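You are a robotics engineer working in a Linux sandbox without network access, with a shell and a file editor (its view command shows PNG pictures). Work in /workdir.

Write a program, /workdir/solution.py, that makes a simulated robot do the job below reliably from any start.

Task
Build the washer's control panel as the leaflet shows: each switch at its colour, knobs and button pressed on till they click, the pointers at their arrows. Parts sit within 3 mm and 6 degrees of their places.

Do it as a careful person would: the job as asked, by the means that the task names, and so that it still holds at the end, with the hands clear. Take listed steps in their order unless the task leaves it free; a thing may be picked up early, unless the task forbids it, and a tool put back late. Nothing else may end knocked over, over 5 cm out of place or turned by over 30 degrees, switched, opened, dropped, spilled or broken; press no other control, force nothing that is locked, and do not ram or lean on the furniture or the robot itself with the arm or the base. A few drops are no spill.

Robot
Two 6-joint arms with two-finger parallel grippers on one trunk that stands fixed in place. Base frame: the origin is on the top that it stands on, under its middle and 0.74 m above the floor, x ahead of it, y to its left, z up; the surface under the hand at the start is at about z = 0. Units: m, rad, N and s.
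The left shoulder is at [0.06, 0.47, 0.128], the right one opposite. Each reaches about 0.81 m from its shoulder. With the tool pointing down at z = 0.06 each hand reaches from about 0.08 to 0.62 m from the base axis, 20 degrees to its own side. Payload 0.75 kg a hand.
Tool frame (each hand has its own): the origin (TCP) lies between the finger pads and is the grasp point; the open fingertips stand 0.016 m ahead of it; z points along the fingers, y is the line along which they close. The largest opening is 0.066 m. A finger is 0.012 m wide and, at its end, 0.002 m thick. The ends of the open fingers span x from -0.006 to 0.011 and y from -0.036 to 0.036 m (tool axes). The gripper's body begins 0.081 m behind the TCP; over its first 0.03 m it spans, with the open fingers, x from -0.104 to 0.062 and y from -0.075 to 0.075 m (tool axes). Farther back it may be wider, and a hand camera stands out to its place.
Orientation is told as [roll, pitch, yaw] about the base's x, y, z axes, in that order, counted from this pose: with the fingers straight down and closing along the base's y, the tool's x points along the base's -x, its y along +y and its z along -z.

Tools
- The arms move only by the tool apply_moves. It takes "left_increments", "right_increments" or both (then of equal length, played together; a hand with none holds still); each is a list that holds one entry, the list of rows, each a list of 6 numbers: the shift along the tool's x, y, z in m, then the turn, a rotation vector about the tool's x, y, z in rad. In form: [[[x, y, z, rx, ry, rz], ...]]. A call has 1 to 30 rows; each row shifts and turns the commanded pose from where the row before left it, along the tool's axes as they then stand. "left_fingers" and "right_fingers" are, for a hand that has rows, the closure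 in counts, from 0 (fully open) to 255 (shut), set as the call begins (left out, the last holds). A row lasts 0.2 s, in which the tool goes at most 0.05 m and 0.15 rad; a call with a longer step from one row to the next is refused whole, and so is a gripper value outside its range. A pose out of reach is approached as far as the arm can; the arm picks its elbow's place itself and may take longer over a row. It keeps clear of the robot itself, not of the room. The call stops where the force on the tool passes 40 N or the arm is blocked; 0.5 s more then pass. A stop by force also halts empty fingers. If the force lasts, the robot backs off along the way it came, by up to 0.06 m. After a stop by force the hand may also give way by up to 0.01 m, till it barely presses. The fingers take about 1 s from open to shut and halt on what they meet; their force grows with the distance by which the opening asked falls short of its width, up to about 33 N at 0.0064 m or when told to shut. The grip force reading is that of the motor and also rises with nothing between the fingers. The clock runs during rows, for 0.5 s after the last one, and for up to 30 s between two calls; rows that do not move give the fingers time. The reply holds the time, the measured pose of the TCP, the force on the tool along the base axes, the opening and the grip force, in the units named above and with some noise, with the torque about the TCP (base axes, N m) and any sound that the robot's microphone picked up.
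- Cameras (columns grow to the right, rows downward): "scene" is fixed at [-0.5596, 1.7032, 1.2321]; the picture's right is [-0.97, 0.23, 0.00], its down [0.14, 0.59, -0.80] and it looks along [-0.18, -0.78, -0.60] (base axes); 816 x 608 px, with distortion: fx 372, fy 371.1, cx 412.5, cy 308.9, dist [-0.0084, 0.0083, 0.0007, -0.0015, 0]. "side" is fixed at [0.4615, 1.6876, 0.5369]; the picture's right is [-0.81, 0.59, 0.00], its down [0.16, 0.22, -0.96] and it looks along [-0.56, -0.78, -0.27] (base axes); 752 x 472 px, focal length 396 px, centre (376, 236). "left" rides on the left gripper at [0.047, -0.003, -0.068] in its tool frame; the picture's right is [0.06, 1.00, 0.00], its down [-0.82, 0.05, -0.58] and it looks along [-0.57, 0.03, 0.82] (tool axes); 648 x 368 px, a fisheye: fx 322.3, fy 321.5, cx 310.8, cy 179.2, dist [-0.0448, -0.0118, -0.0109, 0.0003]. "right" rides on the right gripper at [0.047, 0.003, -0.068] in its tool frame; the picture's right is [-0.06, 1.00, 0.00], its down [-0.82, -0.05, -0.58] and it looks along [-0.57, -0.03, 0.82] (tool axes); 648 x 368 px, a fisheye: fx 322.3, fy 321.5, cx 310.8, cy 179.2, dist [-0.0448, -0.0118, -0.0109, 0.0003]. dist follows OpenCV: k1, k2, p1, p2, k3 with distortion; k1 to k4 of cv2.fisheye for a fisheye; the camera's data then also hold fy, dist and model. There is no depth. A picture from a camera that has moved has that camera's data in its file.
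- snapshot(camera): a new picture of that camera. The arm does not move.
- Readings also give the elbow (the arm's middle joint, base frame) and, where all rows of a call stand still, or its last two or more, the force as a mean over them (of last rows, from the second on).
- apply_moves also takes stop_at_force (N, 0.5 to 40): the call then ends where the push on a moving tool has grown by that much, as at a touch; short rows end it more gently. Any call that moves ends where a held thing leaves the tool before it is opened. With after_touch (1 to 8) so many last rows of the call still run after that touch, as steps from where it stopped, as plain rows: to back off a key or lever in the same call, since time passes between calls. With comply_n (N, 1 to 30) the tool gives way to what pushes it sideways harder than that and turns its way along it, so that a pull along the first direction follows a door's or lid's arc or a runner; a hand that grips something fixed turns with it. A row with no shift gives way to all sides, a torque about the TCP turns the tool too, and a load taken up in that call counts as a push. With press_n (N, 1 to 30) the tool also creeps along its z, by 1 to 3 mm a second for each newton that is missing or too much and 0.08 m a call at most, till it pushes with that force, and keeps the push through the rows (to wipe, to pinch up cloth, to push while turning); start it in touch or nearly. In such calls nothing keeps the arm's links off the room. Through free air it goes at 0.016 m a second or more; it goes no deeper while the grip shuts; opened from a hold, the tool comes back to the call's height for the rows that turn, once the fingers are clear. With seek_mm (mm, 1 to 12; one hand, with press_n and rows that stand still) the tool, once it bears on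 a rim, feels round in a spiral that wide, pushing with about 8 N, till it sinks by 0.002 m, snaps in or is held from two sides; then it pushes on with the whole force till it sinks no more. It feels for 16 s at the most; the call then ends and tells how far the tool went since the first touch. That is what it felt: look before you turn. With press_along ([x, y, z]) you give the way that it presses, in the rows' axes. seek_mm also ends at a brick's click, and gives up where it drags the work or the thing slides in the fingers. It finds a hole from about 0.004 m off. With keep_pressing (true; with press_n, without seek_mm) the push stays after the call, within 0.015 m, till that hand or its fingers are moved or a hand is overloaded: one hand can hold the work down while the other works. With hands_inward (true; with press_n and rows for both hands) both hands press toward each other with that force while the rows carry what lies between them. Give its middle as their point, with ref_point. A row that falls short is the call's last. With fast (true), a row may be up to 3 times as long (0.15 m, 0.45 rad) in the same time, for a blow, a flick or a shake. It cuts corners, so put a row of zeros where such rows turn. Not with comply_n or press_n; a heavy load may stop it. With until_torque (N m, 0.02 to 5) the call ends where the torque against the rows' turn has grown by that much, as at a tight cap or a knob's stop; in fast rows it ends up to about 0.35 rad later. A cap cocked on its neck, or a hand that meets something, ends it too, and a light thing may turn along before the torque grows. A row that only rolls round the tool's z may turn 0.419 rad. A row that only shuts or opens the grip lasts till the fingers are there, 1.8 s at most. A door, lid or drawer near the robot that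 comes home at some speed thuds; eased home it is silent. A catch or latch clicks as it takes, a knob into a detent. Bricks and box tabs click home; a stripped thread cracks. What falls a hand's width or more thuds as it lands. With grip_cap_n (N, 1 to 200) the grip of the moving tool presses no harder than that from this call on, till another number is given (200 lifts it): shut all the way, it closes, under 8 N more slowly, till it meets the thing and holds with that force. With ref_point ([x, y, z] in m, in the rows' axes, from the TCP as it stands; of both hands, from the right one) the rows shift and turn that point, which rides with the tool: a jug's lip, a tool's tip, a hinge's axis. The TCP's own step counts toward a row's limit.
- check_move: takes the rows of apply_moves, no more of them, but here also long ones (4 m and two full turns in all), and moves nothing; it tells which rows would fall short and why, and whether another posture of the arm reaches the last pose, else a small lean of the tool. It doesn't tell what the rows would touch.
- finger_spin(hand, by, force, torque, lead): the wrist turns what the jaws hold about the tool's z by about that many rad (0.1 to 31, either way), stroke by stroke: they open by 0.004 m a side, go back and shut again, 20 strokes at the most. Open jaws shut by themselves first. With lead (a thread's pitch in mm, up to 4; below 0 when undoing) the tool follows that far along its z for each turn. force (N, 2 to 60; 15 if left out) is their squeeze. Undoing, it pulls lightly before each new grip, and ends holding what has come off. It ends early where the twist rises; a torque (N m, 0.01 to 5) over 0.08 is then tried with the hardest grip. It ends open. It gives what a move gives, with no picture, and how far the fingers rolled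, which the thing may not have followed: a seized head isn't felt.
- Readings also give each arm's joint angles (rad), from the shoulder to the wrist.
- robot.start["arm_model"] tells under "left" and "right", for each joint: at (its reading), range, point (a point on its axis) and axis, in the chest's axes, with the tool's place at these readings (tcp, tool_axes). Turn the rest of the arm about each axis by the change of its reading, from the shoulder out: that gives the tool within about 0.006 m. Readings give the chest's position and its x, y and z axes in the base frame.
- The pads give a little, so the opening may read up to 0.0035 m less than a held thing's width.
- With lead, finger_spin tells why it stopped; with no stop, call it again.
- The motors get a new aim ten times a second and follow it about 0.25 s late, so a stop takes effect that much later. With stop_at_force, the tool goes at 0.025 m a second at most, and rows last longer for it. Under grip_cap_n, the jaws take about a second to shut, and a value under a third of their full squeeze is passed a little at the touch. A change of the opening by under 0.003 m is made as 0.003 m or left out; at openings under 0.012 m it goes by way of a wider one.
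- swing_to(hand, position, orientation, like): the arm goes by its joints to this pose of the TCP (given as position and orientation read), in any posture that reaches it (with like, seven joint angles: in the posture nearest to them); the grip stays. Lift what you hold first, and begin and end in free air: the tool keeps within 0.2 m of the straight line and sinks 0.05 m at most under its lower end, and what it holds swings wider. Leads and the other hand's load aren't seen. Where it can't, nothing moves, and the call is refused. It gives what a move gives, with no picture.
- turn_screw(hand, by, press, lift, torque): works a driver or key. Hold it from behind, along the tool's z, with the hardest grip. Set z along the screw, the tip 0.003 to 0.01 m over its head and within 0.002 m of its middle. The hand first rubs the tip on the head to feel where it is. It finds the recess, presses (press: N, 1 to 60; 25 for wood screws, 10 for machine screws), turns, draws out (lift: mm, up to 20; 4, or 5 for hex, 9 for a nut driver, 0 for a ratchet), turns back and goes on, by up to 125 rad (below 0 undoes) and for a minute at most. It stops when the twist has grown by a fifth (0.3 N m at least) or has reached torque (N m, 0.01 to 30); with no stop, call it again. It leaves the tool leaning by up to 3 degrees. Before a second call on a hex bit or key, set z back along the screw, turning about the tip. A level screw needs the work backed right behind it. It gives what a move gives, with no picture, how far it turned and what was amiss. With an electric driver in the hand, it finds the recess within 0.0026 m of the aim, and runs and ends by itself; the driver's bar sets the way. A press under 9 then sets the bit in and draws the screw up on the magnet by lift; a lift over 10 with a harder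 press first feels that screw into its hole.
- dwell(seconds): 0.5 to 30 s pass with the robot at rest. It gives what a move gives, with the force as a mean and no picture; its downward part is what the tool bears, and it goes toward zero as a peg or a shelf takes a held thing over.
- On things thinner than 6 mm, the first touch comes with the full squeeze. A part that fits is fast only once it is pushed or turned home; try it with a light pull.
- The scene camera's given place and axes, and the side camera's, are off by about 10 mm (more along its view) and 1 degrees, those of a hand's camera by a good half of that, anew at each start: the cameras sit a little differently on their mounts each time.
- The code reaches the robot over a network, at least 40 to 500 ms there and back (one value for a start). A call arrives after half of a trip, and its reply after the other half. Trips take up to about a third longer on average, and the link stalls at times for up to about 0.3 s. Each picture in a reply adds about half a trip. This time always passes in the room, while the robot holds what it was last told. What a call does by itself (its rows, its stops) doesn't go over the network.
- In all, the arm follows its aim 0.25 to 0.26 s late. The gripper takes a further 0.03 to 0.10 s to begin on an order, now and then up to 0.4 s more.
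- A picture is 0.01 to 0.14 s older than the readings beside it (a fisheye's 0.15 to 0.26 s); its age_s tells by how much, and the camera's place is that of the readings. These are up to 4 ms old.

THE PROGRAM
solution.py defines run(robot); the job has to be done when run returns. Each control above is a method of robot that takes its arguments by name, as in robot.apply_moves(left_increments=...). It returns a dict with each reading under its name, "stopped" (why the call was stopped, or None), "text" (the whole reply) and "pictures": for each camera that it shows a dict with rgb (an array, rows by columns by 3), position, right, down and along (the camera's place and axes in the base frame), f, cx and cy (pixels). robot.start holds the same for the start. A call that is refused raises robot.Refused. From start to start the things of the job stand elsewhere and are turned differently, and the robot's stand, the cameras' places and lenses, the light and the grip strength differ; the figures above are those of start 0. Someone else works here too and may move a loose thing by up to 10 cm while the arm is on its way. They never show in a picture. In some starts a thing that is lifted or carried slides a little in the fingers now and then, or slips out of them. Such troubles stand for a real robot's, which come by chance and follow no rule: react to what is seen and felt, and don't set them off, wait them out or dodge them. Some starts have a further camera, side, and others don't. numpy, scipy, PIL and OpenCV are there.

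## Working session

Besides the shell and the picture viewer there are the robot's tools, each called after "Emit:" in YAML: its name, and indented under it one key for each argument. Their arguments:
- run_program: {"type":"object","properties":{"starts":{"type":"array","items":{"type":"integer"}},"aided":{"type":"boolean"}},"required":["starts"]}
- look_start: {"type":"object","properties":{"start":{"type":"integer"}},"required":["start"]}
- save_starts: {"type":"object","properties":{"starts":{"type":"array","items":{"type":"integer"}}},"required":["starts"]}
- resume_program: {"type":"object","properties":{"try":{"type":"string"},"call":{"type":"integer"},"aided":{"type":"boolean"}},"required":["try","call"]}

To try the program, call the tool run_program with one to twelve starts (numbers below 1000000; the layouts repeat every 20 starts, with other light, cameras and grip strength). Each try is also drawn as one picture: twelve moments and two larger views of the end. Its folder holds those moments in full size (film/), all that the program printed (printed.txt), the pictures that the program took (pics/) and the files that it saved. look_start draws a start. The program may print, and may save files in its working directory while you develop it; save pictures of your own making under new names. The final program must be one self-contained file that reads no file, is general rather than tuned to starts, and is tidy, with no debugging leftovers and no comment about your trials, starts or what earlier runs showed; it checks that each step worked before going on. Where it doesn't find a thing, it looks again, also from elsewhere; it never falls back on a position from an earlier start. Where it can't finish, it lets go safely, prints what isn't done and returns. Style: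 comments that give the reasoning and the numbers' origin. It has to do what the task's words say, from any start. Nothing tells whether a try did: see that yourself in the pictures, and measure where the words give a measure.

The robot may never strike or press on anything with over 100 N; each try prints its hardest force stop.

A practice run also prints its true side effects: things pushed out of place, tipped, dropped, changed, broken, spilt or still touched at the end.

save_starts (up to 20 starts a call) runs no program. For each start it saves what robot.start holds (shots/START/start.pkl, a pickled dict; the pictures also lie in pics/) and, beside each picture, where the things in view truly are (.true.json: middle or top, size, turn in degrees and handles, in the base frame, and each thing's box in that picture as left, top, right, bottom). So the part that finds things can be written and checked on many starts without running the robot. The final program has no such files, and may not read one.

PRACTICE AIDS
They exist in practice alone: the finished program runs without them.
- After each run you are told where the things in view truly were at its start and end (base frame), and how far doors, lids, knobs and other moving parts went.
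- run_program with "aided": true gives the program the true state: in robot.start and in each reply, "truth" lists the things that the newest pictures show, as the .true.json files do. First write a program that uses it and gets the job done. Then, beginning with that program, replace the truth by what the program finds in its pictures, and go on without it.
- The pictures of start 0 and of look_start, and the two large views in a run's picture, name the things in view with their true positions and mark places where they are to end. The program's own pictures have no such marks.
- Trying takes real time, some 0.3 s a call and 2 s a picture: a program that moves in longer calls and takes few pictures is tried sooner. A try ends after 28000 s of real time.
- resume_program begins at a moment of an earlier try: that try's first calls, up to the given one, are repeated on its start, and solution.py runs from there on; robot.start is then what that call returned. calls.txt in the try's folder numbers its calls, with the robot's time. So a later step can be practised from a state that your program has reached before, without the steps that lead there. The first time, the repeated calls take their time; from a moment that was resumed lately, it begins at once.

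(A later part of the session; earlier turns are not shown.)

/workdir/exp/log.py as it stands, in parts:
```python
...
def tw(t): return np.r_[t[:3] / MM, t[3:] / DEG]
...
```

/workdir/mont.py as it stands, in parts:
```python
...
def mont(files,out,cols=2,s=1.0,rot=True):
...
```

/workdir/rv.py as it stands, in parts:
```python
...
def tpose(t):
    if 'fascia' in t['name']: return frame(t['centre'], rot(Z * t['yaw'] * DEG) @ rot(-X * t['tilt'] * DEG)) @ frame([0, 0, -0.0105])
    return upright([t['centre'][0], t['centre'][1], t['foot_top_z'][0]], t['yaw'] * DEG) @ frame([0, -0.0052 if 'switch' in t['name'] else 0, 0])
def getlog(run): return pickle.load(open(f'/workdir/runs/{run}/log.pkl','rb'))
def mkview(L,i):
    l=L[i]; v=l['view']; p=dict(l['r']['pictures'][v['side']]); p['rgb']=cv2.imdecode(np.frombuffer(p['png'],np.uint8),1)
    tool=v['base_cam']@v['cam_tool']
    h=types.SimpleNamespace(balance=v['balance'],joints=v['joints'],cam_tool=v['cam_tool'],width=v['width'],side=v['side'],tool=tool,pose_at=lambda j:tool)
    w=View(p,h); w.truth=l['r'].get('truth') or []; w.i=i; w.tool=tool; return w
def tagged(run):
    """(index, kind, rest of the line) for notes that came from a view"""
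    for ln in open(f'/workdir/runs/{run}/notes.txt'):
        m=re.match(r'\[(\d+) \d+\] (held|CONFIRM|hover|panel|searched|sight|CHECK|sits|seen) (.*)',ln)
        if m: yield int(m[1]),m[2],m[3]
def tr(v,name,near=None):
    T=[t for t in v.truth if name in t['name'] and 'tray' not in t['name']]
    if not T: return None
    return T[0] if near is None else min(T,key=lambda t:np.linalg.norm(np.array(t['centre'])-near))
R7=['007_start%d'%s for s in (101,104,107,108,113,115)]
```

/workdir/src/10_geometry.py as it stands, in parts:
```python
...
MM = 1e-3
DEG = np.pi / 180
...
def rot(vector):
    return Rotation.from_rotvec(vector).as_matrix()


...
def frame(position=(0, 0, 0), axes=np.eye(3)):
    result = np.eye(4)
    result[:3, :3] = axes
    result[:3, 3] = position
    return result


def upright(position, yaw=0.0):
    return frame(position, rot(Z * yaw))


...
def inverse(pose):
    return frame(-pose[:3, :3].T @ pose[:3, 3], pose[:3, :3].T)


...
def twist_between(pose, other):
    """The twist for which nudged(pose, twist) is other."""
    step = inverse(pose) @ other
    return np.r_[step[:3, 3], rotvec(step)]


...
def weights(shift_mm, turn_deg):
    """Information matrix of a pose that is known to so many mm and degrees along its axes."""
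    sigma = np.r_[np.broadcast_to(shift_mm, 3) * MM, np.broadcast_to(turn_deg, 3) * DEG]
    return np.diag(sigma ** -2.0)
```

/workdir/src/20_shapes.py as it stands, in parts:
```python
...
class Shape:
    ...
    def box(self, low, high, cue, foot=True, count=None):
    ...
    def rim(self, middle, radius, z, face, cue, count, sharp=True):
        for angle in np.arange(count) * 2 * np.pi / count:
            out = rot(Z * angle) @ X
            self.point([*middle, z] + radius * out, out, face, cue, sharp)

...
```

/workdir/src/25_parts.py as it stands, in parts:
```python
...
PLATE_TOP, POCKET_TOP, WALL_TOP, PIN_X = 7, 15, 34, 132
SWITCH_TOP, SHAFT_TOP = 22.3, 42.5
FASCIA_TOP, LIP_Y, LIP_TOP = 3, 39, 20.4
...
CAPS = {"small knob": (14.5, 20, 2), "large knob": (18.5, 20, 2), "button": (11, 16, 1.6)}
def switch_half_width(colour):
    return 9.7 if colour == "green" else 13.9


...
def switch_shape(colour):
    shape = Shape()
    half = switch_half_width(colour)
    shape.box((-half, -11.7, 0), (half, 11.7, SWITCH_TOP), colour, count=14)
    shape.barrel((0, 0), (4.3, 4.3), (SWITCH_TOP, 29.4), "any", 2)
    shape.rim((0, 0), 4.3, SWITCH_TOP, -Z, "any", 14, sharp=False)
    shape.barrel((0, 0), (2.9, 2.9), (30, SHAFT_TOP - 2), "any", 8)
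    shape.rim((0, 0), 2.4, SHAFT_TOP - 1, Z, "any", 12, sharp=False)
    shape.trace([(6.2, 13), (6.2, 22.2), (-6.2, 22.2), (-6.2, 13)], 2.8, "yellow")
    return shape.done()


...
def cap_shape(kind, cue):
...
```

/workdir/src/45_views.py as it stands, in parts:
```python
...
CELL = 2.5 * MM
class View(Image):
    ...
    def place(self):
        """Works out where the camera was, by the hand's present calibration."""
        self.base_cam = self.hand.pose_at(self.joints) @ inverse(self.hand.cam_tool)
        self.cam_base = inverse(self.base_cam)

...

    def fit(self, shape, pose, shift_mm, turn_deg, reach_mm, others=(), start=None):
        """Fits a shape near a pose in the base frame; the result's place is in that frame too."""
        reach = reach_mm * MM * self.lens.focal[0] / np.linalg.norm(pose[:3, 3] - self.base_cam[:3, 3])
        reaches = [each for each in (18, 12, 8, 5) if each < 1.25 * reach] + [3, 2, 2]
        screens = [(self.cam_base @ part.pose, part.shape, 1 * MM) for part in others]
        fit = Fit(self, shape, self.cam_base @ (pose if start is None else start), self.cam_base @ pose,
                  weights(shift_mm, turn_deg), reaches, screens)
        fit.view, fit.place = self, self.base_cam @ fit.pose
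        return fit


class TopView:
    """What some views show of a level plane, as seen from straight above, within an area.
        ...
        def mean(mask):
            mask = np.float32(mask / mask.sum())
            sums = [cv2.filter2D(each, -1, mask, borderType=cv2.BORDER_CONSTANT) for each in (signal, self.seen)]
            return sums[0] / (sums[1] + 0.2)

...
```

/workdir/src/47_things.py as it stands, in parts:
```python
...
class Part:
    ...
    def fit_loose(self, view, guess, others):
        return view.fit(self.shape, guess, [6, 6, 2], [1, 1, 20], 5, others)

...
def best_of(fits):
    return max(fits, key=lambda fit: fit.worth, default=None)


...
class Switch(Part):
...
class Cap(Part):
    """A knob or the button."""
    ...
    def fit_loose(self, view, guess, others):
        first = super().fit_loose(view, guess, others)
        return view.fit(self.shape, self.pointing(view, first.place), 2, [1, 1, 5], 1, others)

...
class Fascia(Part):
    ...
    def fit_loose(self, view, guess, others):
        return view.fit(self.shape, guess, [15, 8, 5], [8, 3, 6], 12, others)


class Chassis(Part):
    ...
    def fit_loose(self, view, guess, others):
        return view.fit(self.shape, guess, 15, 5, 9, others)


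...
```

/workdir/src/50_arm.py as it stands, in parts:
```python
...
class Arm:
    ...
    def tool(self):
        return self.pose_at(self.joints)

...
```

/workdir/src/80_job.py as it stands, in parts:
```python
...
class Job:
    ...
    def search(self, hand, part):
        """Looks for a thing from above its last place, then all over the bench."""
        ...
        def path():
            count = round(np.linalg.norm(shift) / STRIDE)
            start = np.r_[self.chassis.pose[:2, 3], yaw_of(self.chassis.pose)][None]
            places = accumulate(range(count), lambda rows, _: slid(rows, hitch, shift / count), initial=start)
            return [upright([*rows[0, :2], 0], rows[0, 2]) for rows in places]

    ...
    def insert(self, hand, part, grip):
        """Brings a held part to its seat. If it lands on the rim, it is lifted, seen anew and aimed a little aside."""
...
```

```bash
cd /workdir; python3 - <<'EOF'
p='src/25_parts.py'; s=open(p).read()
s=s.replace("SWITCH_TOP, SHAFT_TOP = 22.3, 42.5","SWITCH_TOP, SHAFT_TOP = 23.2, 43")
s=s.replace('return 9.7 if colour == "green" else 13.9','return 9.8 if colour == "green" else 13.85')
s=s.replace("shape.box((-half, -11.7, 0), (half, 11.7, SWITCH_TOP), colour, count=14)","shape.box((-half, -11.9, 0), (half, 11.9, SWITCH_TOP), colour, count=14)")
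s=s.replace('(4.3, 4.3), (SWITCH_TOP, 29.4)','(4.45, 4.45), (SWITCH_TOP, 29.4)').replace('shape.rim((0, 0), 4.3, SWITCH_TOP','shape.rim((0, 0), 4.45, SWITCH_TOP')
s=s.replace('(2.9, 2.9), (30, SHAFT_TOP - 2)','(2.95, 2.95), (30, SHAFT_TOP - 2)').replace('shape.rim((0, 0), 2.4, SHAFT_TOP - 1, Z','shape.rim((0, 0), 2.2, SHAFT_TOP - 0.3, Z')
s=s.replace('[(6.2, 13), (6.2, 22.2), (-6.2, 22.2), (-6.2, 13)], 2.8','[(6.2, 13), (6.2, 22.3), (-6.2, 22.3), (-6.2, 13)], 3.3')
open(p,'w').write(s)
EOF
python3 - <<'EOF'
import sys; sys.path.insert(0,'/workdir')
from rv import *
for run in ('007_start113','007_start115'):
    L=getlog(run)
    for i,l in enumerate(L):
        r=l['r']
        if r.get('stopped'): print(run,i,r['stopped'][:70],r['right_position'],r['right_elbow'],r['right_joint angles'],r['right_wrist_force'])
for run in R7:
    L=getlog(run)
    for s in('left','right'):
        E=np.array([l['r'][s+'_elbow'] for l in L[:450] if s+'_elbow' in l['r']]); J=np.array([l['r'][s+'_joint angles'] for l in L[:450] if s+'_elbow' in l['r']]); print(run,s,E.min(0),E.max(0),J.min(0)[:2],J.max(0)[:2])
print(L[0]['r']['arm_model']['right'])
EOF
grep -c searched runs/007*/notes.txt; grep -h 'TROUBLE\|CONFIRM\|HEARD' runs/007_start108/notes.txt | cut -c1-170
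```

```text
007_start113 625 stopped in row 13 (right hand): the arm was blocked (upper arm on some [0.1937, -0.3325, 0.1465] [0.0371, -0.4908, 0.4319] [0.745, -0.298, 0.0, 2.194, 0.052, 1.559, 0.101] [-2.5, -2.8, -4.3]
007_start113 642 stopped in row 11 (right hand): the arm was blocked (upper arm on some [0.2499, -0.3564, 0.1497] [0.0381, -0.4921, 0.4319] [0.796, -0.298, 0.0, 2.19, -0.288, 1.461, -0.984] [-2.3, -3.9, -4.6]
007_start113 659 stopped in row 11 (right hand): the arm was blocked (upper arm on some [0.2099, -0.298, 0.1497] [0.029, -0.49, 0.4321] [0.559, -0.316, 0.0, 2.213, 0.344, 1.41, 1.084] [-2.1, -7.0, -3.8]
007_start113 687 stopped in row 13 (right hand): the arm was blocked (upper arm on some [0.1907, -0.3331, 0.1452] [0.0369, -0.4908, 0.432] [0.752, -0.297, 0.0, 2.201, 0.054, 1.562, 0.105] [-4.7, -3.3, -4.5]
007_start113 704 stopped in row 11 (right hand): the arm was blocked (upper arm on some [0.2473, -0.3592, 0.1482] [0.0379, -0.492, 0.432] [0.792, -0.298, 0.0, 2.197, -0.284, 1.468, -0.986] [-3.6, -3.4, -4.6]
007_start113 721 stopped in row 10 (right hand): the arm was blocked (upper arm on some [0.2109, -0.2948, 0.1519] [0.0302, -0.4891, 0.432] [0.572, -0.314, 0.0, 2.201, 0.34, 1.41, 1.096] [-3.3, -7.0, -4.1]
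007_start113 749 stopped in row 14 (right hand): the arm was blocked (upper arm on some [0.1903, -0.3355, 0.1446] [0.037, -0.4911, 0.4319] [0.745, -0.297, 0.0, 2.204, 0.052, 1.566, 0.101] [-2.8, -3.0, -3.4]
007_start113 766 stopped in row 11 (right hand): the arm was blocked (upper arm on some [0.2484, -0.3569, 0.149] [0.038, -0.492, 0.432] [0.798, -0.298, 0.0, 2.194, -0.286, 1.463, -0.986] [-2.5, -1.7, -3.5]
007_start113 783 stopped in row 11 (right hand): the arm was blocked (upper arm on some [0.2092, -0.2939, 0.1493] [0.03, -0.4891, 0.432] [0.578, -0.312, 0.0, 2.208, 0.342, 1.401, 1.103] [-2.6, -6.8, -3.9]
007_start115 486 stopped in row 14 (right hand): the arm was blocked (upper arm on some [0.1907, -0.335, 0.1425] [0.028, -0.4981, 0.431] [0.714, -0.335, 0.0, 2.234, 0.082, 1.518, 0.096] [-1.6, -4.4, -3.3]
007_start115 503 stopped in row 12 (right hand): the arm was blocked (upper arm on some [0.246, -0.3532, 0.1464] [0.0309, -0.5, 0.431] [0.792, -0.333, 0.0, 2.222, -0.258, 1.41, -0.969] [-2.0, -1.8, -5.0]
007_start115 520 stopped in row 11 (right hand): the arm was blocked; the commanded pos [0.2108, -0.2983, 0.1494] [0.016, -0.496, 0.4301] [0.538, -0.363, 0.0, 2.253, 0.368, 1.356, 1.087] [-1.4, -9.2, -3.4]
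007_start115 574 stopped in row 14 (right hand): the arm was blocked (upper arm on some [0.1933, -0.3362, 0.1422] [0.028, -0.4979, 0.4311] [0.709, -0.335, 0.0, 2.234, 0.075, 1.511, 0.096] [-1.8, -6.4, -3.4]
007_start115 591 stopped in row 12 (right hand): the arm was blocked (upper arm on some [0.2447, -0.3555, 0.1447] [0.0302, -0.5, 0.4309] [0.785, -0.333, 0.0, 2.227, -0.253, 1.414, -0.976] [-2.7, -1.0, -4.0]
007_start115 608 stopped in row 11 (right hand): the arm was blocked (upper arm on some [0.2126, -0.2982, 0.1504] [0.0161, -0.496, 0.43] [0.536, -0.363, 0.0, 2.248, 0.367, 1.354, 1.093] [-0.4, -8.8, -4.2]
007_start115 662 stopped in row 14 (right hand): the arm was blocked (upper arm on some [0.1943, -0.3388, 0.1445] [0.0269, -0.4971, 0.4311] [0.695, -0.337, 0.0, 2.229, 0.075, 1.529, 0.086] [-1.7, -5.1, -4.4]
007_start115 679 stopped in row 12 (right hand): the arm was blocked (upper arm on some [0.2461, -0.357, 0.1428] [0.0298, -0.499, 0.4309] [0.778, -0.333, 0.0, 2.234, -0.257, 1.403, -0.969] [-2.3, -2.2, -3.9]
007_start115 696 stopped in row 12 (right hand): the arm was blocked; the commanded pos [0.2022, -0.3133, 0.1407] [0.0119, -0.4959, 0.4291] [0.492, -0.375, 0.0, 2.299, 0.37, 1.381, 1.08] [-2.7, -9.4, -4.0]
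007_start101 left [0.02 0.25 0.3 ] [0.25 0.49 0.43] [ 0.19 -0.33] [1.16 0.78]
007_start101 right [ 0.02 -0.48  0.31] [ 0.22 -0.25  0.43] [ 0.09 -0.33] [1.24 0.73]
007_start104 left [0.   0.34 0.39] [0.18 0.5  0.43] [ 0.07 -0.39] [1.32 0.38]
007_start104 right [ 0.02 -0.48  0.33] [ 0.17 -0.24  0.43] [ 0.19 -0.34] [1.4  0.66]
007_start107 left [0.02 0.26 0.32] [0.2  0.48 0.43] [ 0.15 -0.33] [1.37 0.68]
007_start107 right [ 0.02 -0.48  0.31] [ 0.23 -0.24  0.43] [ 0.19 -0.33] [1.2  0.74]
007_start108 left [-0.    0.28  0.31] [0.23 0.49 0.43] [ 0.01 -0.41] [1.28 0.75]
007_start108 right [ 0.02 -0.48  0.35] [ 0.19 -0.28  0.43] [ 0.19 -0.33] [1.18 0.56]
007_start113 left [0.02 0.29 0.33] [0.21 0.48 0.43] [ 0.06 -0.33] [1.07 0.65]
007_start113 right [ 0.02 -0.48  0.3 ] [ 0.2  -0.22  0.43] [ 0.18 -0.33] [1.38 0.79]
007_start115 left [0.01 0.32 0.35] [0.23 0.49 0.43] [ 0.06 -0.38] [1.08 0.55]
007_start115 right [ 0.02 -0.48  0.32] [ 0.19 -0.25  0.43] [ 0.03 -0.33] [1.34 0.7 ]
{'at': [0.91298, 0.32585, 0.0, 1.1692, 0.00122, 1.65911, 0.91752], 'range': [[-3.05433, 3.05433], [-1.81514, 1.22173], [0.0, 0.0], [0.03491, 3.10669], [-3.05433, 3.05433], [-1.8326, 2.19911], [-3.05433, 3.05433]], 'point': [[0.06, -0.47, -0.048], [0.06, -0.47, 0.0], [0.06, -0.47, 0.0], [0.1532, -0.3494, 0.2652], [0.2751, -0.1916, 0.2803], [0.3361, -0.1126, 0.2879], [0.3352, -0.1136, 0.1832]], 'axis': [[0.0, 0.0, 1.0], [-0.7913, 0.6114, 0.0], [0.0, 0.0, 0.0], [-0.7913, 0.6114, 0.0], [0.6096, 0.7891, 0.0758], [-0.7914, 0.6113, 0.0012], [-0.0086, -0.0092, -0.9999]], 'slides': [False, False, False, False, False, False, False], 'tcp': [0.3344, -0.1145, 0.0882], 'tool_axes': [[-1.0, 0.0053, 0.0078], [0.0052, 0.9999, -0.0092], [-0.0078, -0.0092, -0.9999]]}
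runs/007_start101/notes.txt:23
runs/007_start104/notes.txt:0
runs/007_start107/notes.txt:1
runs/007_start108/notes.txt:0
runs/007_start113/notes.txt:66
runs/007_start115/notes.txt:1
[87 190] CONFIRM blue switch w0.75 n94 [364 130   6] -147 err [-0.5 -2.5 -1.3  0.1  0.2  0.2] tilt0 [-1.2  0.2 -0.1  0.1  0.4  0.1] 
[120 241] CONFIRM red switch w0.79 n101 [319 101   8] -147 err [ 1.2 -2.2  0.9  0.2 -2.   0.4] tilt0 [ 0.4  0.2  2.   0.1 -1.9  0.4] 
[159 299] CONFIRM black switch w0.68 n88 [272  70   9] -147 err [ 0.9 -2.7  2.1  0.9 -0.2  0.1] tilt0 [ 0.5  0.5  3.1  0.8 -0.1  0.3] 
[159 299] TROUBLE black switch it doesn't sit in its place
[209 374] CONFIRM black switch w0.61 n80 [273  71  10] -148 err [-0.4 -2.8  3.  -0.   1.3 -0.7] tilt0 [-1.4 -0.1  2.8 -0.1  1.7 -0.4] 
[209 374] TROUBLE black switch it doesn't sit in its place
[253 436] CONFIRM black switch w0.54 n69 [272  70   8] -147 err [ 0.8 -2.2  1.1 -0.9 -0.9 -0.3] tilt0 [-0.4  0.4  1.4 -0.9 -0.5  0. ] 
[293 500] CONFIRM yellow switch w0.69 n91 [226  39   9] -146 err [ 1.4 -2.2  2.2  0.3 -2.1  0.7] tilt0 [ 0.4  0.6  1.7  0.2 -1.9  0.9] 
[332 562] CONFIRM green switch w0.67 n86 [189  15  10] -147 err [ 1.6 -2.3  2.7 -0.2 -1.2  0.1] tilt0 [-0.4  0.5  1.8 -0.2 -1.1  0.3] 
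[432 744] CONFIRM fascia w0.70 n183 [291 -15  34] 174 err [ 2.5 -2.  -0.1 -0.7  0.2 -0.1] tilt0 [ 0.9 -0.   0.7 -0.8  0.1 -0. ] 
[479 814] HEARD snap
[485 823] CONFIRM small knob w0.61 n90 [392 -25  41] 174 err [ 1.4 -3.3  2.7 -0.1  0.  -0.4] tilt0 [-0.9  0.   2.   0.6  0.1 -0.4] snap
[521 881] HEARD snap
[527 890] CONFIRM small knob w0.38 n64 [339 -19  40] 175 err [ 2.4 -2.7  1.6  0.2 -0.3  0.6] tilt0 [ 0.7  1.1  1.2  0.8 -0.2  0.6] snap
[595 985] CONFIRM large knob w0.44 n68 [285 -13  38] 176 err [ 0.9 -2.1 -0.8 -0.  -0.2  0.4] tilt0 [-0.4 -0.  -0.6  0.6 -0.2  2.3] 
[646 1062] HEARD snap
[652 1071] CONFIRM small knob w0.39 n64 [229  -8  39] 176 err [ 2.3 -2.2  1.3 -0.2 -3.3  2.1] tilt0 [ 1.7  0.5  0.7  0.5 -3.4  2.1] snap
[694 1144] HEARD snap
[700 1153] CONFIRM button w0.73 n96 [185  -3  39] 174 err [ 1.2  2.   1.2  0.3  0.3 95. ] tilt0 [ 0.1  0.2  1.2  1.  -0.2  0. ] snap
```

```bash
cd /workdir; grep -n '' runs/007_start108/notes.txt | awk -F: '/grasp large knob/{f=1} /CONFIRM large/{print; f=0} f' | cut -d: -f2- | grep -v '   z 1[0-9]' | cut -c1-150 | tail -45; ls runs/007_start113/film | head -20; python3 -c "
import cv2
a=cv2.imread('start0/pics/000_side.png'); b=cv2.imread('shots/13/pics/000_scene.png') if __import__('os').path.exists('shots/13/pics/000_scene.png') else cv2.imread('start0/pics/000_scene.png')
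cv2.imwrite('v/a.png',cv2.resize(b[100:480,380:816],None,fx=3,fy=3,interpolation=cv2.INTER_CUBIC))"
```

```text
[527 890] grasp large knob cost 0.45 tilt/gap/rolls/stretch 9.00 7.47 [0.  2.1] [451.4 503. ]
[531 895] hover large knob w0.70 n100 [ 331 -167    7] -75 err [-2.6  0.2  3.1  0.2 -0.2  0.3] tilt0
[537 904]   at grasp [-0.1 -0.3  0.1  0.3 -0.3 -0. ]
[538 906]   closed 35.90 [ 0.1 -0.2  0.6  0.2 -0.3 -0. ]
[542 915] held large knob w0.46 n63 [283 -12  62] 174 err [ 2.7 -1.3  1.9  1.  -4.1 -0.2] tilt1 [ 0.8  0.9 -1.3  1.7 -4.2 -0.4]
[542 915] panel fascia w0.85 n186 [293 -14  35] 174 err [ 1.6 -2.3  0.2 -0.6  0.   0.2] tilt0
[556 934]   z 9.92 [-0.2 -0.9 11.7  0.4  0.5  0.1] [-0.7 -0.7  6.4] 35.90 
[557 936]   z 7.92 [-0.1 -1.1 11.4  0.4  0.5  0.1] [ 1.1  3.8 10.7] 35.90 
[560 939] held large knob w0.47 n65 [284 -10  65] 174 err [ 2.8 -1.4  3.  -0.6 -1.   0.1] tilt6 [ 0.3  0.2 -0.3 -0.2 -1.4 -0.3]
[560 939] panel fascia w0.85 n199 [293 -14  35] 174 err [ 1.4 -2.3  0.3 -0.6  0.1  0. ] tilt0
[562 942]   z 20.19 [-0.4 -1.4 20.3 -0.1  0.2 -0.1] [0.9 1.  3.3] 35.90 
[572 956]   z 9.12 [ 1.1 -0.7 10.7  0.   0.1  0.2] [1.4 3.8 7.6] 35.90 
[573 957]   z 7.12 [-0.5 -0.6  7.5  0.1  0.3 -0.2] [1.6 3.3 5.4] 35.90 
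[574 958]   z 5.12 [ 0.1 -0.4  6.3  0.1  0.2 -0.3] [1.5 3.1 5.9] 35.90 
[575 960]   z 3.12 [ 1.2 -0.1  4.1  0.1  0.2 -0.1] [1.5 5.  9.4] 35.90 
[576 961]   z 1.12 [1.2 0.  3.7 0.1 0.2 0.1] [-0.3  2.2 11.1] 35.90 
[577 962]   press -0.30 [ 2.1  5.1 15. ] 35.90 
[578 964]   press -0.50 [ 1.6  4.6 15.8] 35.90 
[579 965]   press -0.69 [ 1.4  3.8 16.3] 35.90 
[580 966]   press -1.00 [-0.9 -0.2 16.9] 35.90 
[581 967]   press -1.30 [ 0.   1.5 19.1] 35.90 
[582 968]   press -1.39 [-0.2  0.6 20. ] 35.90 
[583 969]   press -1.69 [-0.7  0.  21. ] 35.90 
[584 970]   press -1.99 [-0.6  1.  21.9] 35.90 
[585 972]   press -2.19 [-1.8 -0.7 22.8] 35.90 
[586 973]   press -2.49 [-2.3 -2.2 23.2] 35.90 
[587 974]   press -2.99 [-2.2 -2.3 22.8] 35.90 
[588 975]   press -3.18 [-2.9 -3.9 24.6] 35.90 
[589 976]   press -4.18 [-1.9 -2.  26.2] 36.20 
[595 985] CONFIRM large knob w0.44 n68 [285 -13  38] 176 err [ 0.9 -2.1 -0.8 -0.  -0.2  0.4] tilt0 [-0.4 -0.  -0.6  0.6 -0.2  2.3] 
00_0s.png
01_40s.png
02_97s.png
03_167s.png
04_233s.png
05_325s.png
06_504s.png
07_695s.png
08_856s.png
09_1005s.png
10_1235s.png
11_1403s.png
```

View /workdir/v/a.png

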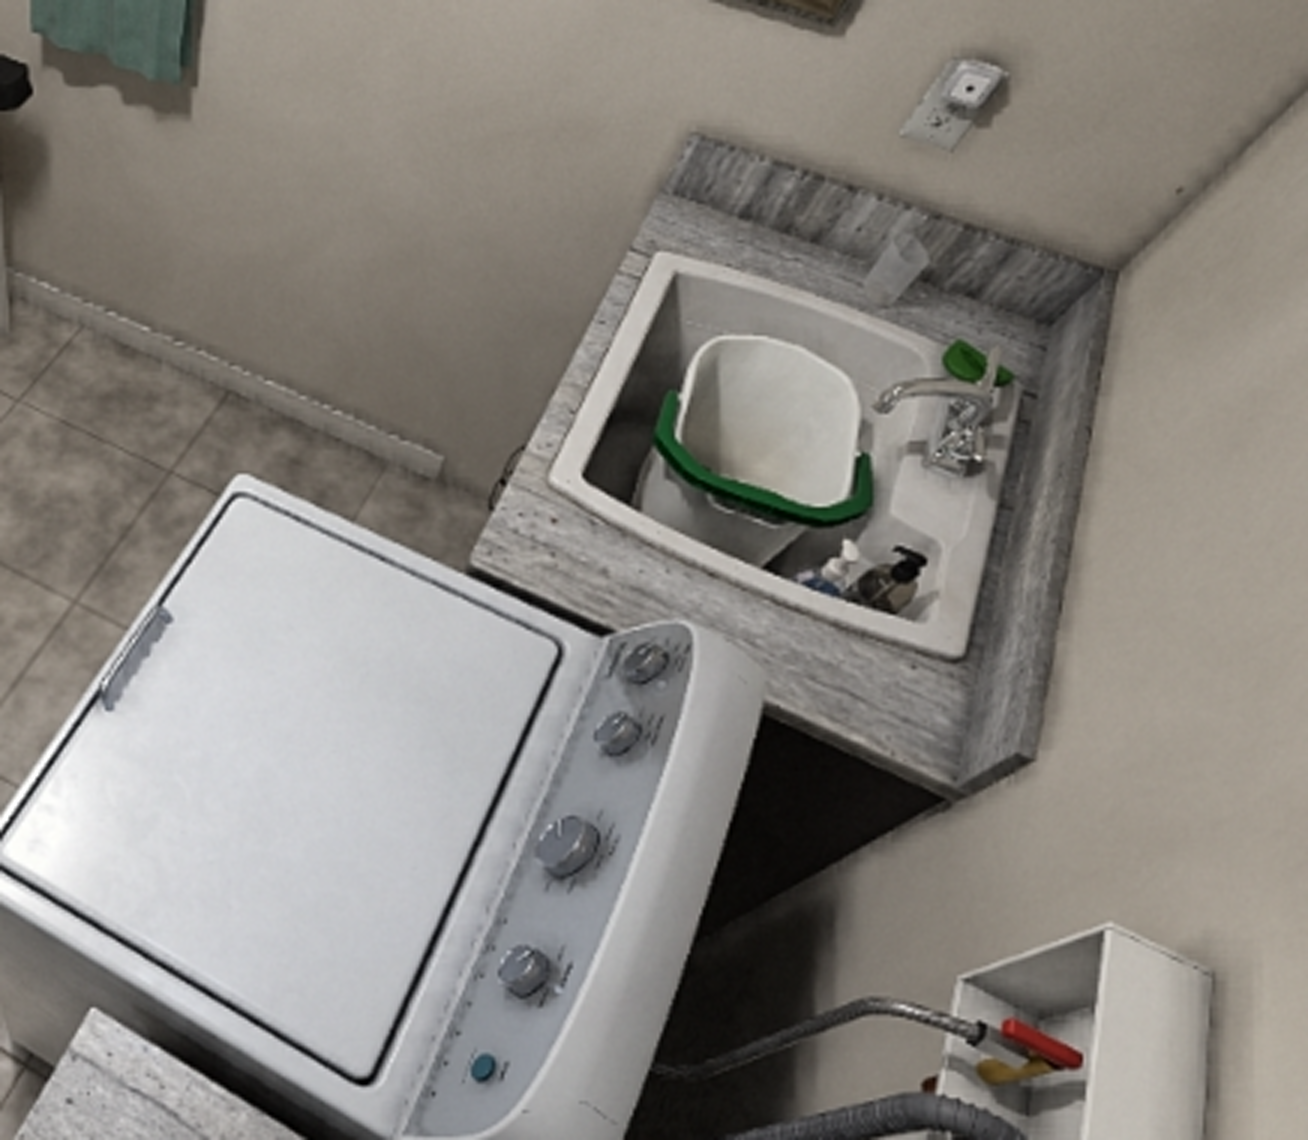

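```bash
cd /workdir; python3 -c "
import cv2,numpy as np
a=cv2.imread('runs/007_start113/film/10_1235s.png'); print(a.shape); b=cv2.imread('start0/pics/000_side.png')
cv2.imwrite('v/a.png',np.hstack([cv2.resize(a,(816,608)),cv2.resize(b[:300,300:700],(810,608))]))"
```

```text
(400, 640, 3)
```

View /workdir/v/a.png

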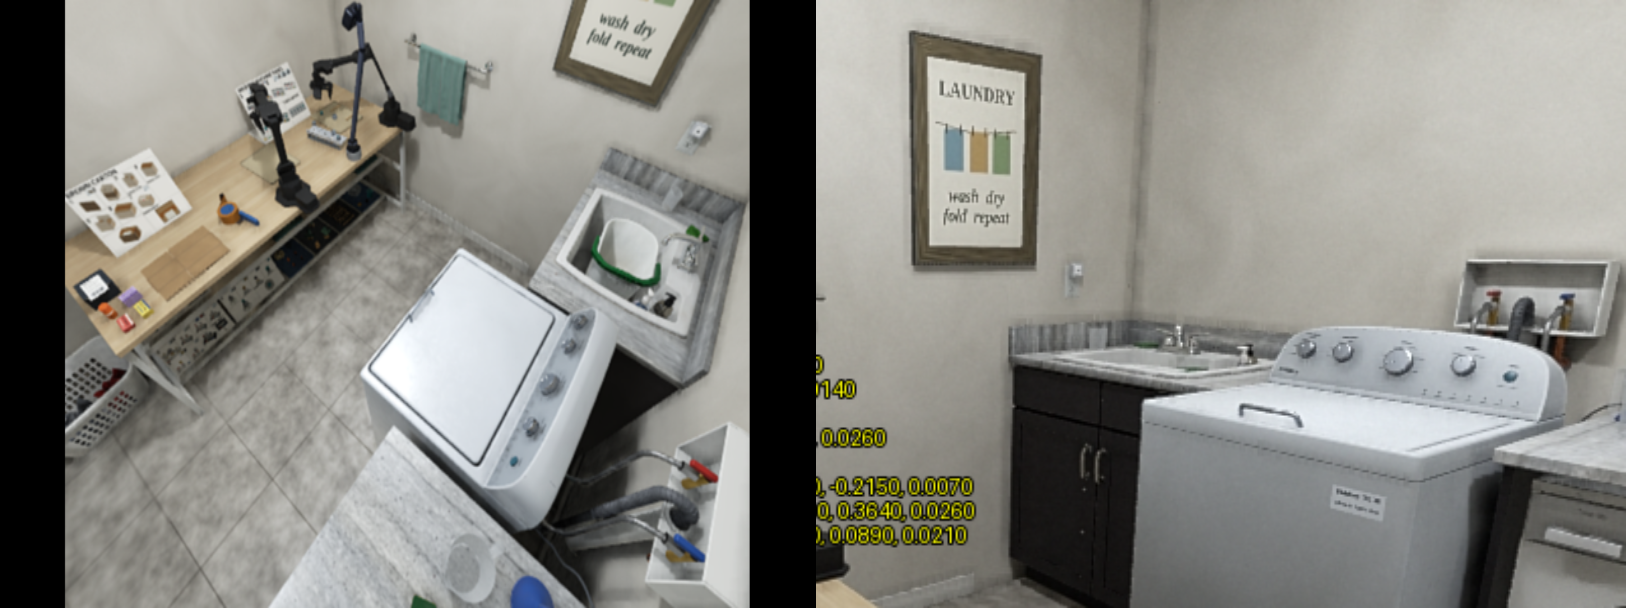

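```bash
cd /workdir; grep -h real runs/007*/notes.txt; python3 - <<'EOF'
p='src/45_views.py'; s=open(p).read()
s=s.replace('''    def fit(self, shape, pose, shift_mm, turn_deg, reach_mm, others=(), start=None):
        """Fits a shape near a pose in the base frame; the result's place is in that frame too."""''','''    def fit(self, shape, pose, firmness, reach_mm, others=(), start=None):
        """Fits a shape near a pose in the base frame, which holds it so firmly. The result's place is in that frame."""''')
s=s.replace('''self.cam_base @ pose,
                  weights(shift_mm, turn_deg), reaches, screens)''','''self.cam_base @ pose,
                  firmness, reaches, screens)''')
open(p,'w').write(s)
p='src/47_things.py'; s=open(p).read()
s=s.replace("guess, [6, 6, 2], [1, 1, 20], 5,","guess, weights([6, 6, 2], [1, 1, 20]), 5,")
s=s.replace("first.place), 2, [1, 1, 5], 1,","first.place), weights(2, [1, 1, 5]), 1,")
s=s.replace("guess, [15, 8, 5], [8, 3, 6], 12,","guess, weights([15, 8, 5], [8, 3, 6]), 12,")
s=s.replace("guess, 15, 5, 9,","guess, weights(15, 5), 9,")
open(p,'w').write(s)
EOF
cat > a7.py <<'EOF'
from rv import *
def heldfit(part,shape,v,pose,roll,sy=6):
    c=(inverse(pose)@v.tool)[:3,1]; R=np.kron(np.eye(2),rot(Z*np.arctan2(-c[0],c[1])))
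    W=R@weights([4,0.5,2],[0.6,sy,roll])@R.T
    starts=[v.tool@frame(np.array(s)*MM)@inverse(v.tool)@pose for s in [(0,0,0),(3,0,0),(-3,0,0),(0,0,4)]]
    return best_of(v.fit(shape,pose,W,3,start=s) for s in starts)
E={}
for run in R7:
    L=getlog(run); grips={}; last=None
    lines=open(f'runs/{run}/notes.txt').read()
    for i,k,rest in tagged(run):
        name=rest.split(' w0')[0]
        if k=='hover': first=True
        if k!='held': continue
        v=mkview(L,i); pos=np.array(re.search(r'\[([^\]]*)\]',rest)[1].split(),float)*MM; c=tr(v,name,pos); t=tr(v,'chassis')
        if c is None or t is None or c['tilt']>20 or (run[-3:]=='101' and i>560): continue
        part=Fascia() if name=='fascia' else Cap(name,'red') if name in CAPS else Switch(name.split()[0])
        if first:
            # nominal grip: the grasp nearest to where the part is
            P=upright(pos,c['yaw']*DEG)
            G=min(part.grasps,key=lambda g:np.linalg.norm(twist_between(P@g,v.tool)[3:])); first=False
        pose=v.tool@inverse(G); T=tpose(c)
        if name in CAPS: T[2,3]=c['centre'][2]-CAPS[name][1]/2*MM
        shapes=[part.shape]+([cap_shape(name,'any')] if name in CAPS else [])
        out=[]
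        for j,sh in enumerate(shapes):
            f=heldfit(part,sh,v,pose,10 if name in CAPS else 0.6); e=tw(twist_between(T,f.place)); tilt=np.arccos(f.place[2,2])/DEG
            d=tw(twist_between(inverse(G),inverse(v.tool)@f.place))
            out+=['w%.2f'%f.worth,'dz %.1f'%e[2],'yaw %.1f'%e[5],'tilt %.1f/%d'%(tilt,c['tilt']),d.round(1)]
            E.setdefault((name.split()[-1],j),[]).append([f.worth,e[2],tilt-c['tilt'],e[5] if name!='button' else 0])
        if 'switch' not in name: print(run[-3:],i,name[:5],*out[-5:])
for k,e in E.items(): print(k,len(e),np.mean(e,0),np.std(e,0))
EOF
python3 a7.py
```

```text
[869 1559] real 2378.63 cpu 85.32
[620 1089] real 1596.80 cpu 81.54
[723 1235] real 1780.47 cpu 82.15
[703 1162] real 1704.53 cpu 80.70
[797 1403] real 1995.28 cpu 103.62
[710 1446] real 1941.49 cpu 155.05
101 325 fasci w0.58 dz 0.1 yaw -0.6 tilt 0.3/0 [ 0.4 -0.3 -0.9  0.2  0.1 -0.2]
101 345 fasci w0.59 dz -0.1 yaw -0.7 tilt 3.0/3 [ 1.  -0.4 -0.4  0.  -2.9 -0.2]
101 382 small w0.76 dz -0.3 yaw -0.0 tilt 0.8/1 [-0.1 -0.4 -2.8 -0.6  0.3 -5.2]
101 440 small w0.72 dz 0.5 yaw -0.3 tilt 3.9/3 [-0.1 -0.5 -2.4 -0.7  0.4  0.6]
101 491 large w0.75 dz 0.6 yaw -0.4 tilt 5.2/4 [-0.1 -0.4 -1.3 -2.   1.3  1.9]
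101 513 large w0.74 dz -0.4 yaw -0.5 tilt 1.8/2 [ 0.2  0.3 -1.3  1.3 -0.6  2. ]
101 524 large w0.72 dz 0.3 yaw -0.3 tilt 2.9/2 [ 0.1  0.2 -1.3  0.9 -0.5  1.9]
104 337 fasci w0.62 dz 0.2 yaw 0.0 tilt 0.3/0 [ 1.1  0.3 -1.1 -0.1 -0.  -0.2]
104 378 small w0.70 dz 0.0 yaw -0.4 tilt 0.4/0 [-0.1  0.4  1.6  0.2 -0.4  3.2]
104 430 small w0.67 dz -0.0 yaw 0.4 tilt 0.7/1 [-0.5  0.4 -1.1  0.1 -0.2 -0.1]
104 441 small w0.66 dz 0.0 yaw -0.1 tilt 1.1/1 [-0.5  0.4 -1.1  0.  -0.3 -0.2]
104 490 large w0.72 dz -0.5 yaw 0.0 tilt 1.2/1 [ 0.4  0.7 -1.6  0.  -0.6  0.6]
104 536 small w0.66 dz -0.6 yaw -1.8 tilt 1.6/1 [ 1.2 -0.1 -1.5 -0.3 -0.9 -0.3]
104 593 butto w0.72 dz 0.2 yaw 0.3 tilt 1.0/1 [ 0.4 -0.1 -2.6 -0.9 -0.  -0.1]
107 416 fasci w0.61 dz -0.7 yaw 0.0 tilt 0.9/1 [ 1.3 -0.3  0.3  0.  -1.1 -0.1]
107 457 small w0.73 dz -0.2 yaw -0.1 tilt 1.2/1 [-0.2 -0.4 -1.3 -0.9  0.6  0.2]
107 511 small w0.81 dz -0.6 yaw -0.5 tilt 0.6/0 [ 0.2 -1.2 -1.6 -0.7  0.2 -0.4]
107 555 large w0.77 dz -0.5 yaw 0.4 tilt 1.0/1 [-1.  -1.6 -2.5 -0.7  0.6 -0.3]
107 566 large w0.77 dz -0.3 yaw 0.3 tilt 0.2/1 [-0.9 -1.5 -2.4 -0.1  0.3 -0.2]
107 579 large w0.78 dz -0.4 yaw -0.1 tilt 0.5/1 [-0.9 -1.4 -2.4  0.2  0.1 -0.4]
107 635 small w0.76 dz -0.7 yaw 0.1 tilt 0.6/0 [ 0.2 -0.4  0.4 -0.4 -0.1  0. ]
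107 677 butto w0.61 dz -1.0 yaw 0.4 tilt 6.3/2 [-0.3 -0.9 -1.3 -6.1  1.6 -0.3]
107 697 butto w0.75 dz 0.5 yaw 1.6 tilt 8.7/10 [ 0.3  1.  -0.7  0.8 -0.3  0.6]
108 397 fasci w0.61 dz 0.4 yaw 0.7 tilt 0.4/0 [ 2.   0.1 -0.6  0.1 -0.8 -0. ]
108 412 fasci w0.63 dz -0.4 yaw 0.5 tilt 0.8/1 [ 1.8  0.1  0.5 -0.4 -0.8 -0.1]
108 448 small w0.64 dz 0.9 yaw 0.1 tilt 1.0/0 [-0.3  0.3 -2.4 -1.1  0.2 -0.2]
108 501 small w0.70 dz 0.2 yaw 0.7 tilt 0.4/1 [ 0.  -0.6 -0.9  0.   0.1 -1.1]
108 542 large w0.57 dz 0.9 yaw -0.7 tilt 1.5/1 [-0.6  0.2 -2.3 -0.8 -0.5 -0.9]
108 560 large w0.60 dz 0.5 yaw 0.3 tilt 5.0/6 [-0.6  0.2 -2.3 -0.7 -0.5 -0.6]
108 610 small w0.61 dz 0.9 yaw -0.4 tilt 0.6/1 [-1.4  0.3 -1.5  0.   0.1 -1.5]
108 626 small w0.63 dz 0.1 yaw -0.7 tilt 0.5/0 [-1.5  0.4 -1.6  0.4  0.3 -1.5]
108 674 butto w0.66 dz 1.0 yaw 4.2 tilt 1.0/1 [ 0.2 -0.3 -1.9 -0.8  0.5 -0. ]
113 413 fasci w0.55 dz 0.3 yaw 0.5 tilt 0.3/0 [-0.5 -0.3  1.3  0.  -0.2 -0.1]
113 452 small w0.73 dz 0.5 yaw -0.1 tilt 0.5/0 [ 0.   0.7 -2.3  0.6 -0.  -0.4]
113 498 small w0.66 dz 0.5 yaw 1.0 tilt 3.0/4 [ 0.3 -0.  -2.7  0.2  0.2  0.7]
113 520 small w0.68 dz -0.2 yaw 0.9 tilt 1.8/2 [ 0.5 -0.2 -2.8 -0.1 -0.2  0.6]
113 532 small w0.68 dz 0.1 yaw 0.3 tilt 2.0/2 [ 0.5 -0.1 -2.8 -0.  -0.2  0.7]
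113 548 small w0.71 dz -0.4 yaw 1.0 tilt 2.2/3 [ 0.1  0.  -2.7  0.9  1.9  0.7]
113 569 small w0.64 dz 0.4 yaw 0.4 tilt 3.6/4 [ 0.1 -0.  -2.6  0.9  1.9  0.6]
113 590 small w0.65 dz -0.2 yaw -0.3 tilt 4.4/5 [ 0.1  0.  -2.8  1.   2.   0.4]
115 351 fasci w0.67 dz 0.5 yaw -0.5 tilt 0.6/0 [ 0.1  0.2 -6.   0.4 -0.1 -0.2]
115 368 fasci w0.53 dz 0.2 yaw -1.0 tilt 6.9/7 [-0.   0.2 -6.8  0.5  1.  -0.2]
115 385 fasci w0.52 dz 0.7 yaw -0.3 tilt 4.8/6 [ 0.2 -0.1 -4.1  0.3  1.8 -0. ]
115 395 fasci w0.68 dz 1.8 yaw -0.3 tilt 3.2/3 [ 0.2  0.9 -3.4  0.1 -0.7  0.2]
115 412 fasci w0.53 dz 1.0 yaw -2.2 tilt 6.5/6 [ 0.6  0.6 -4.6  0.3  1.9 -0.5]
115 424 fasci w0.58 dz 0.8 yaw -0.6 tilt 3.9/4 [ 1.2  0.2 -3.9  0.2 -2.1  0.1]
('switch', 0) 48 [ 0.66  0.08  0.28 -0.14] [0.1  0.78 0.87 0.46]
('fascia', 0) 13 [ 0.59  0.37  0.07 -0.35] [0.05 0.6  0.44 0.74]
('knob', 0) 29 [0.49 0.73 0.27 0.31] [0.09 1.3  0.93 0.86]
('knob', 1) 29 [ 0.7   0.04  0.04 -0.03] [0.06 0.48 0.6  0.56]
('button', 0) 4 [ 0.59  0.24 -1.76  0.  ] [0.03 0.61 3.79 0.  ]
('button', 1) 4 [0.68 0.16 0.76 0.  ] [0.05 0.76 2.09 0.  ]
```

```bash
cd /workdir; cat > a8.py <<'EOF'
from rv import *
ims=[]
for run in R7[1:4]:
    L=getlog(run); V=[mkview(L,i) for i,l in enumerate(L[:330]) if 'view' in l and i>12 and l['view']['width']>0.06]
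    V=[v for v in V if v.base_cam[2,3]>0.17]
    t=TopView(V,0.0,np.array([[-0.1,-0.75],[0.8,0.75]]),0)
    im=np.ascontiguousarray(np.clip(t.rgb,0,255).astype(np.uint8)[::-1,::-1,::-1])
    for x in np.arange(0,0.8,0.1): r=int((0.8-x)/CELL); im[r,::4]=(0,0,255)
    for y in np.arange(-0.7,0.71,0.1): c=int((0.75-y)/CELL); im[::4,c]=(0,0,255)
    ims.append(im)
mont(ims,'v/a.png',3,rot=False)
EOF
python3 a8.py
```

```text
(no output)
```

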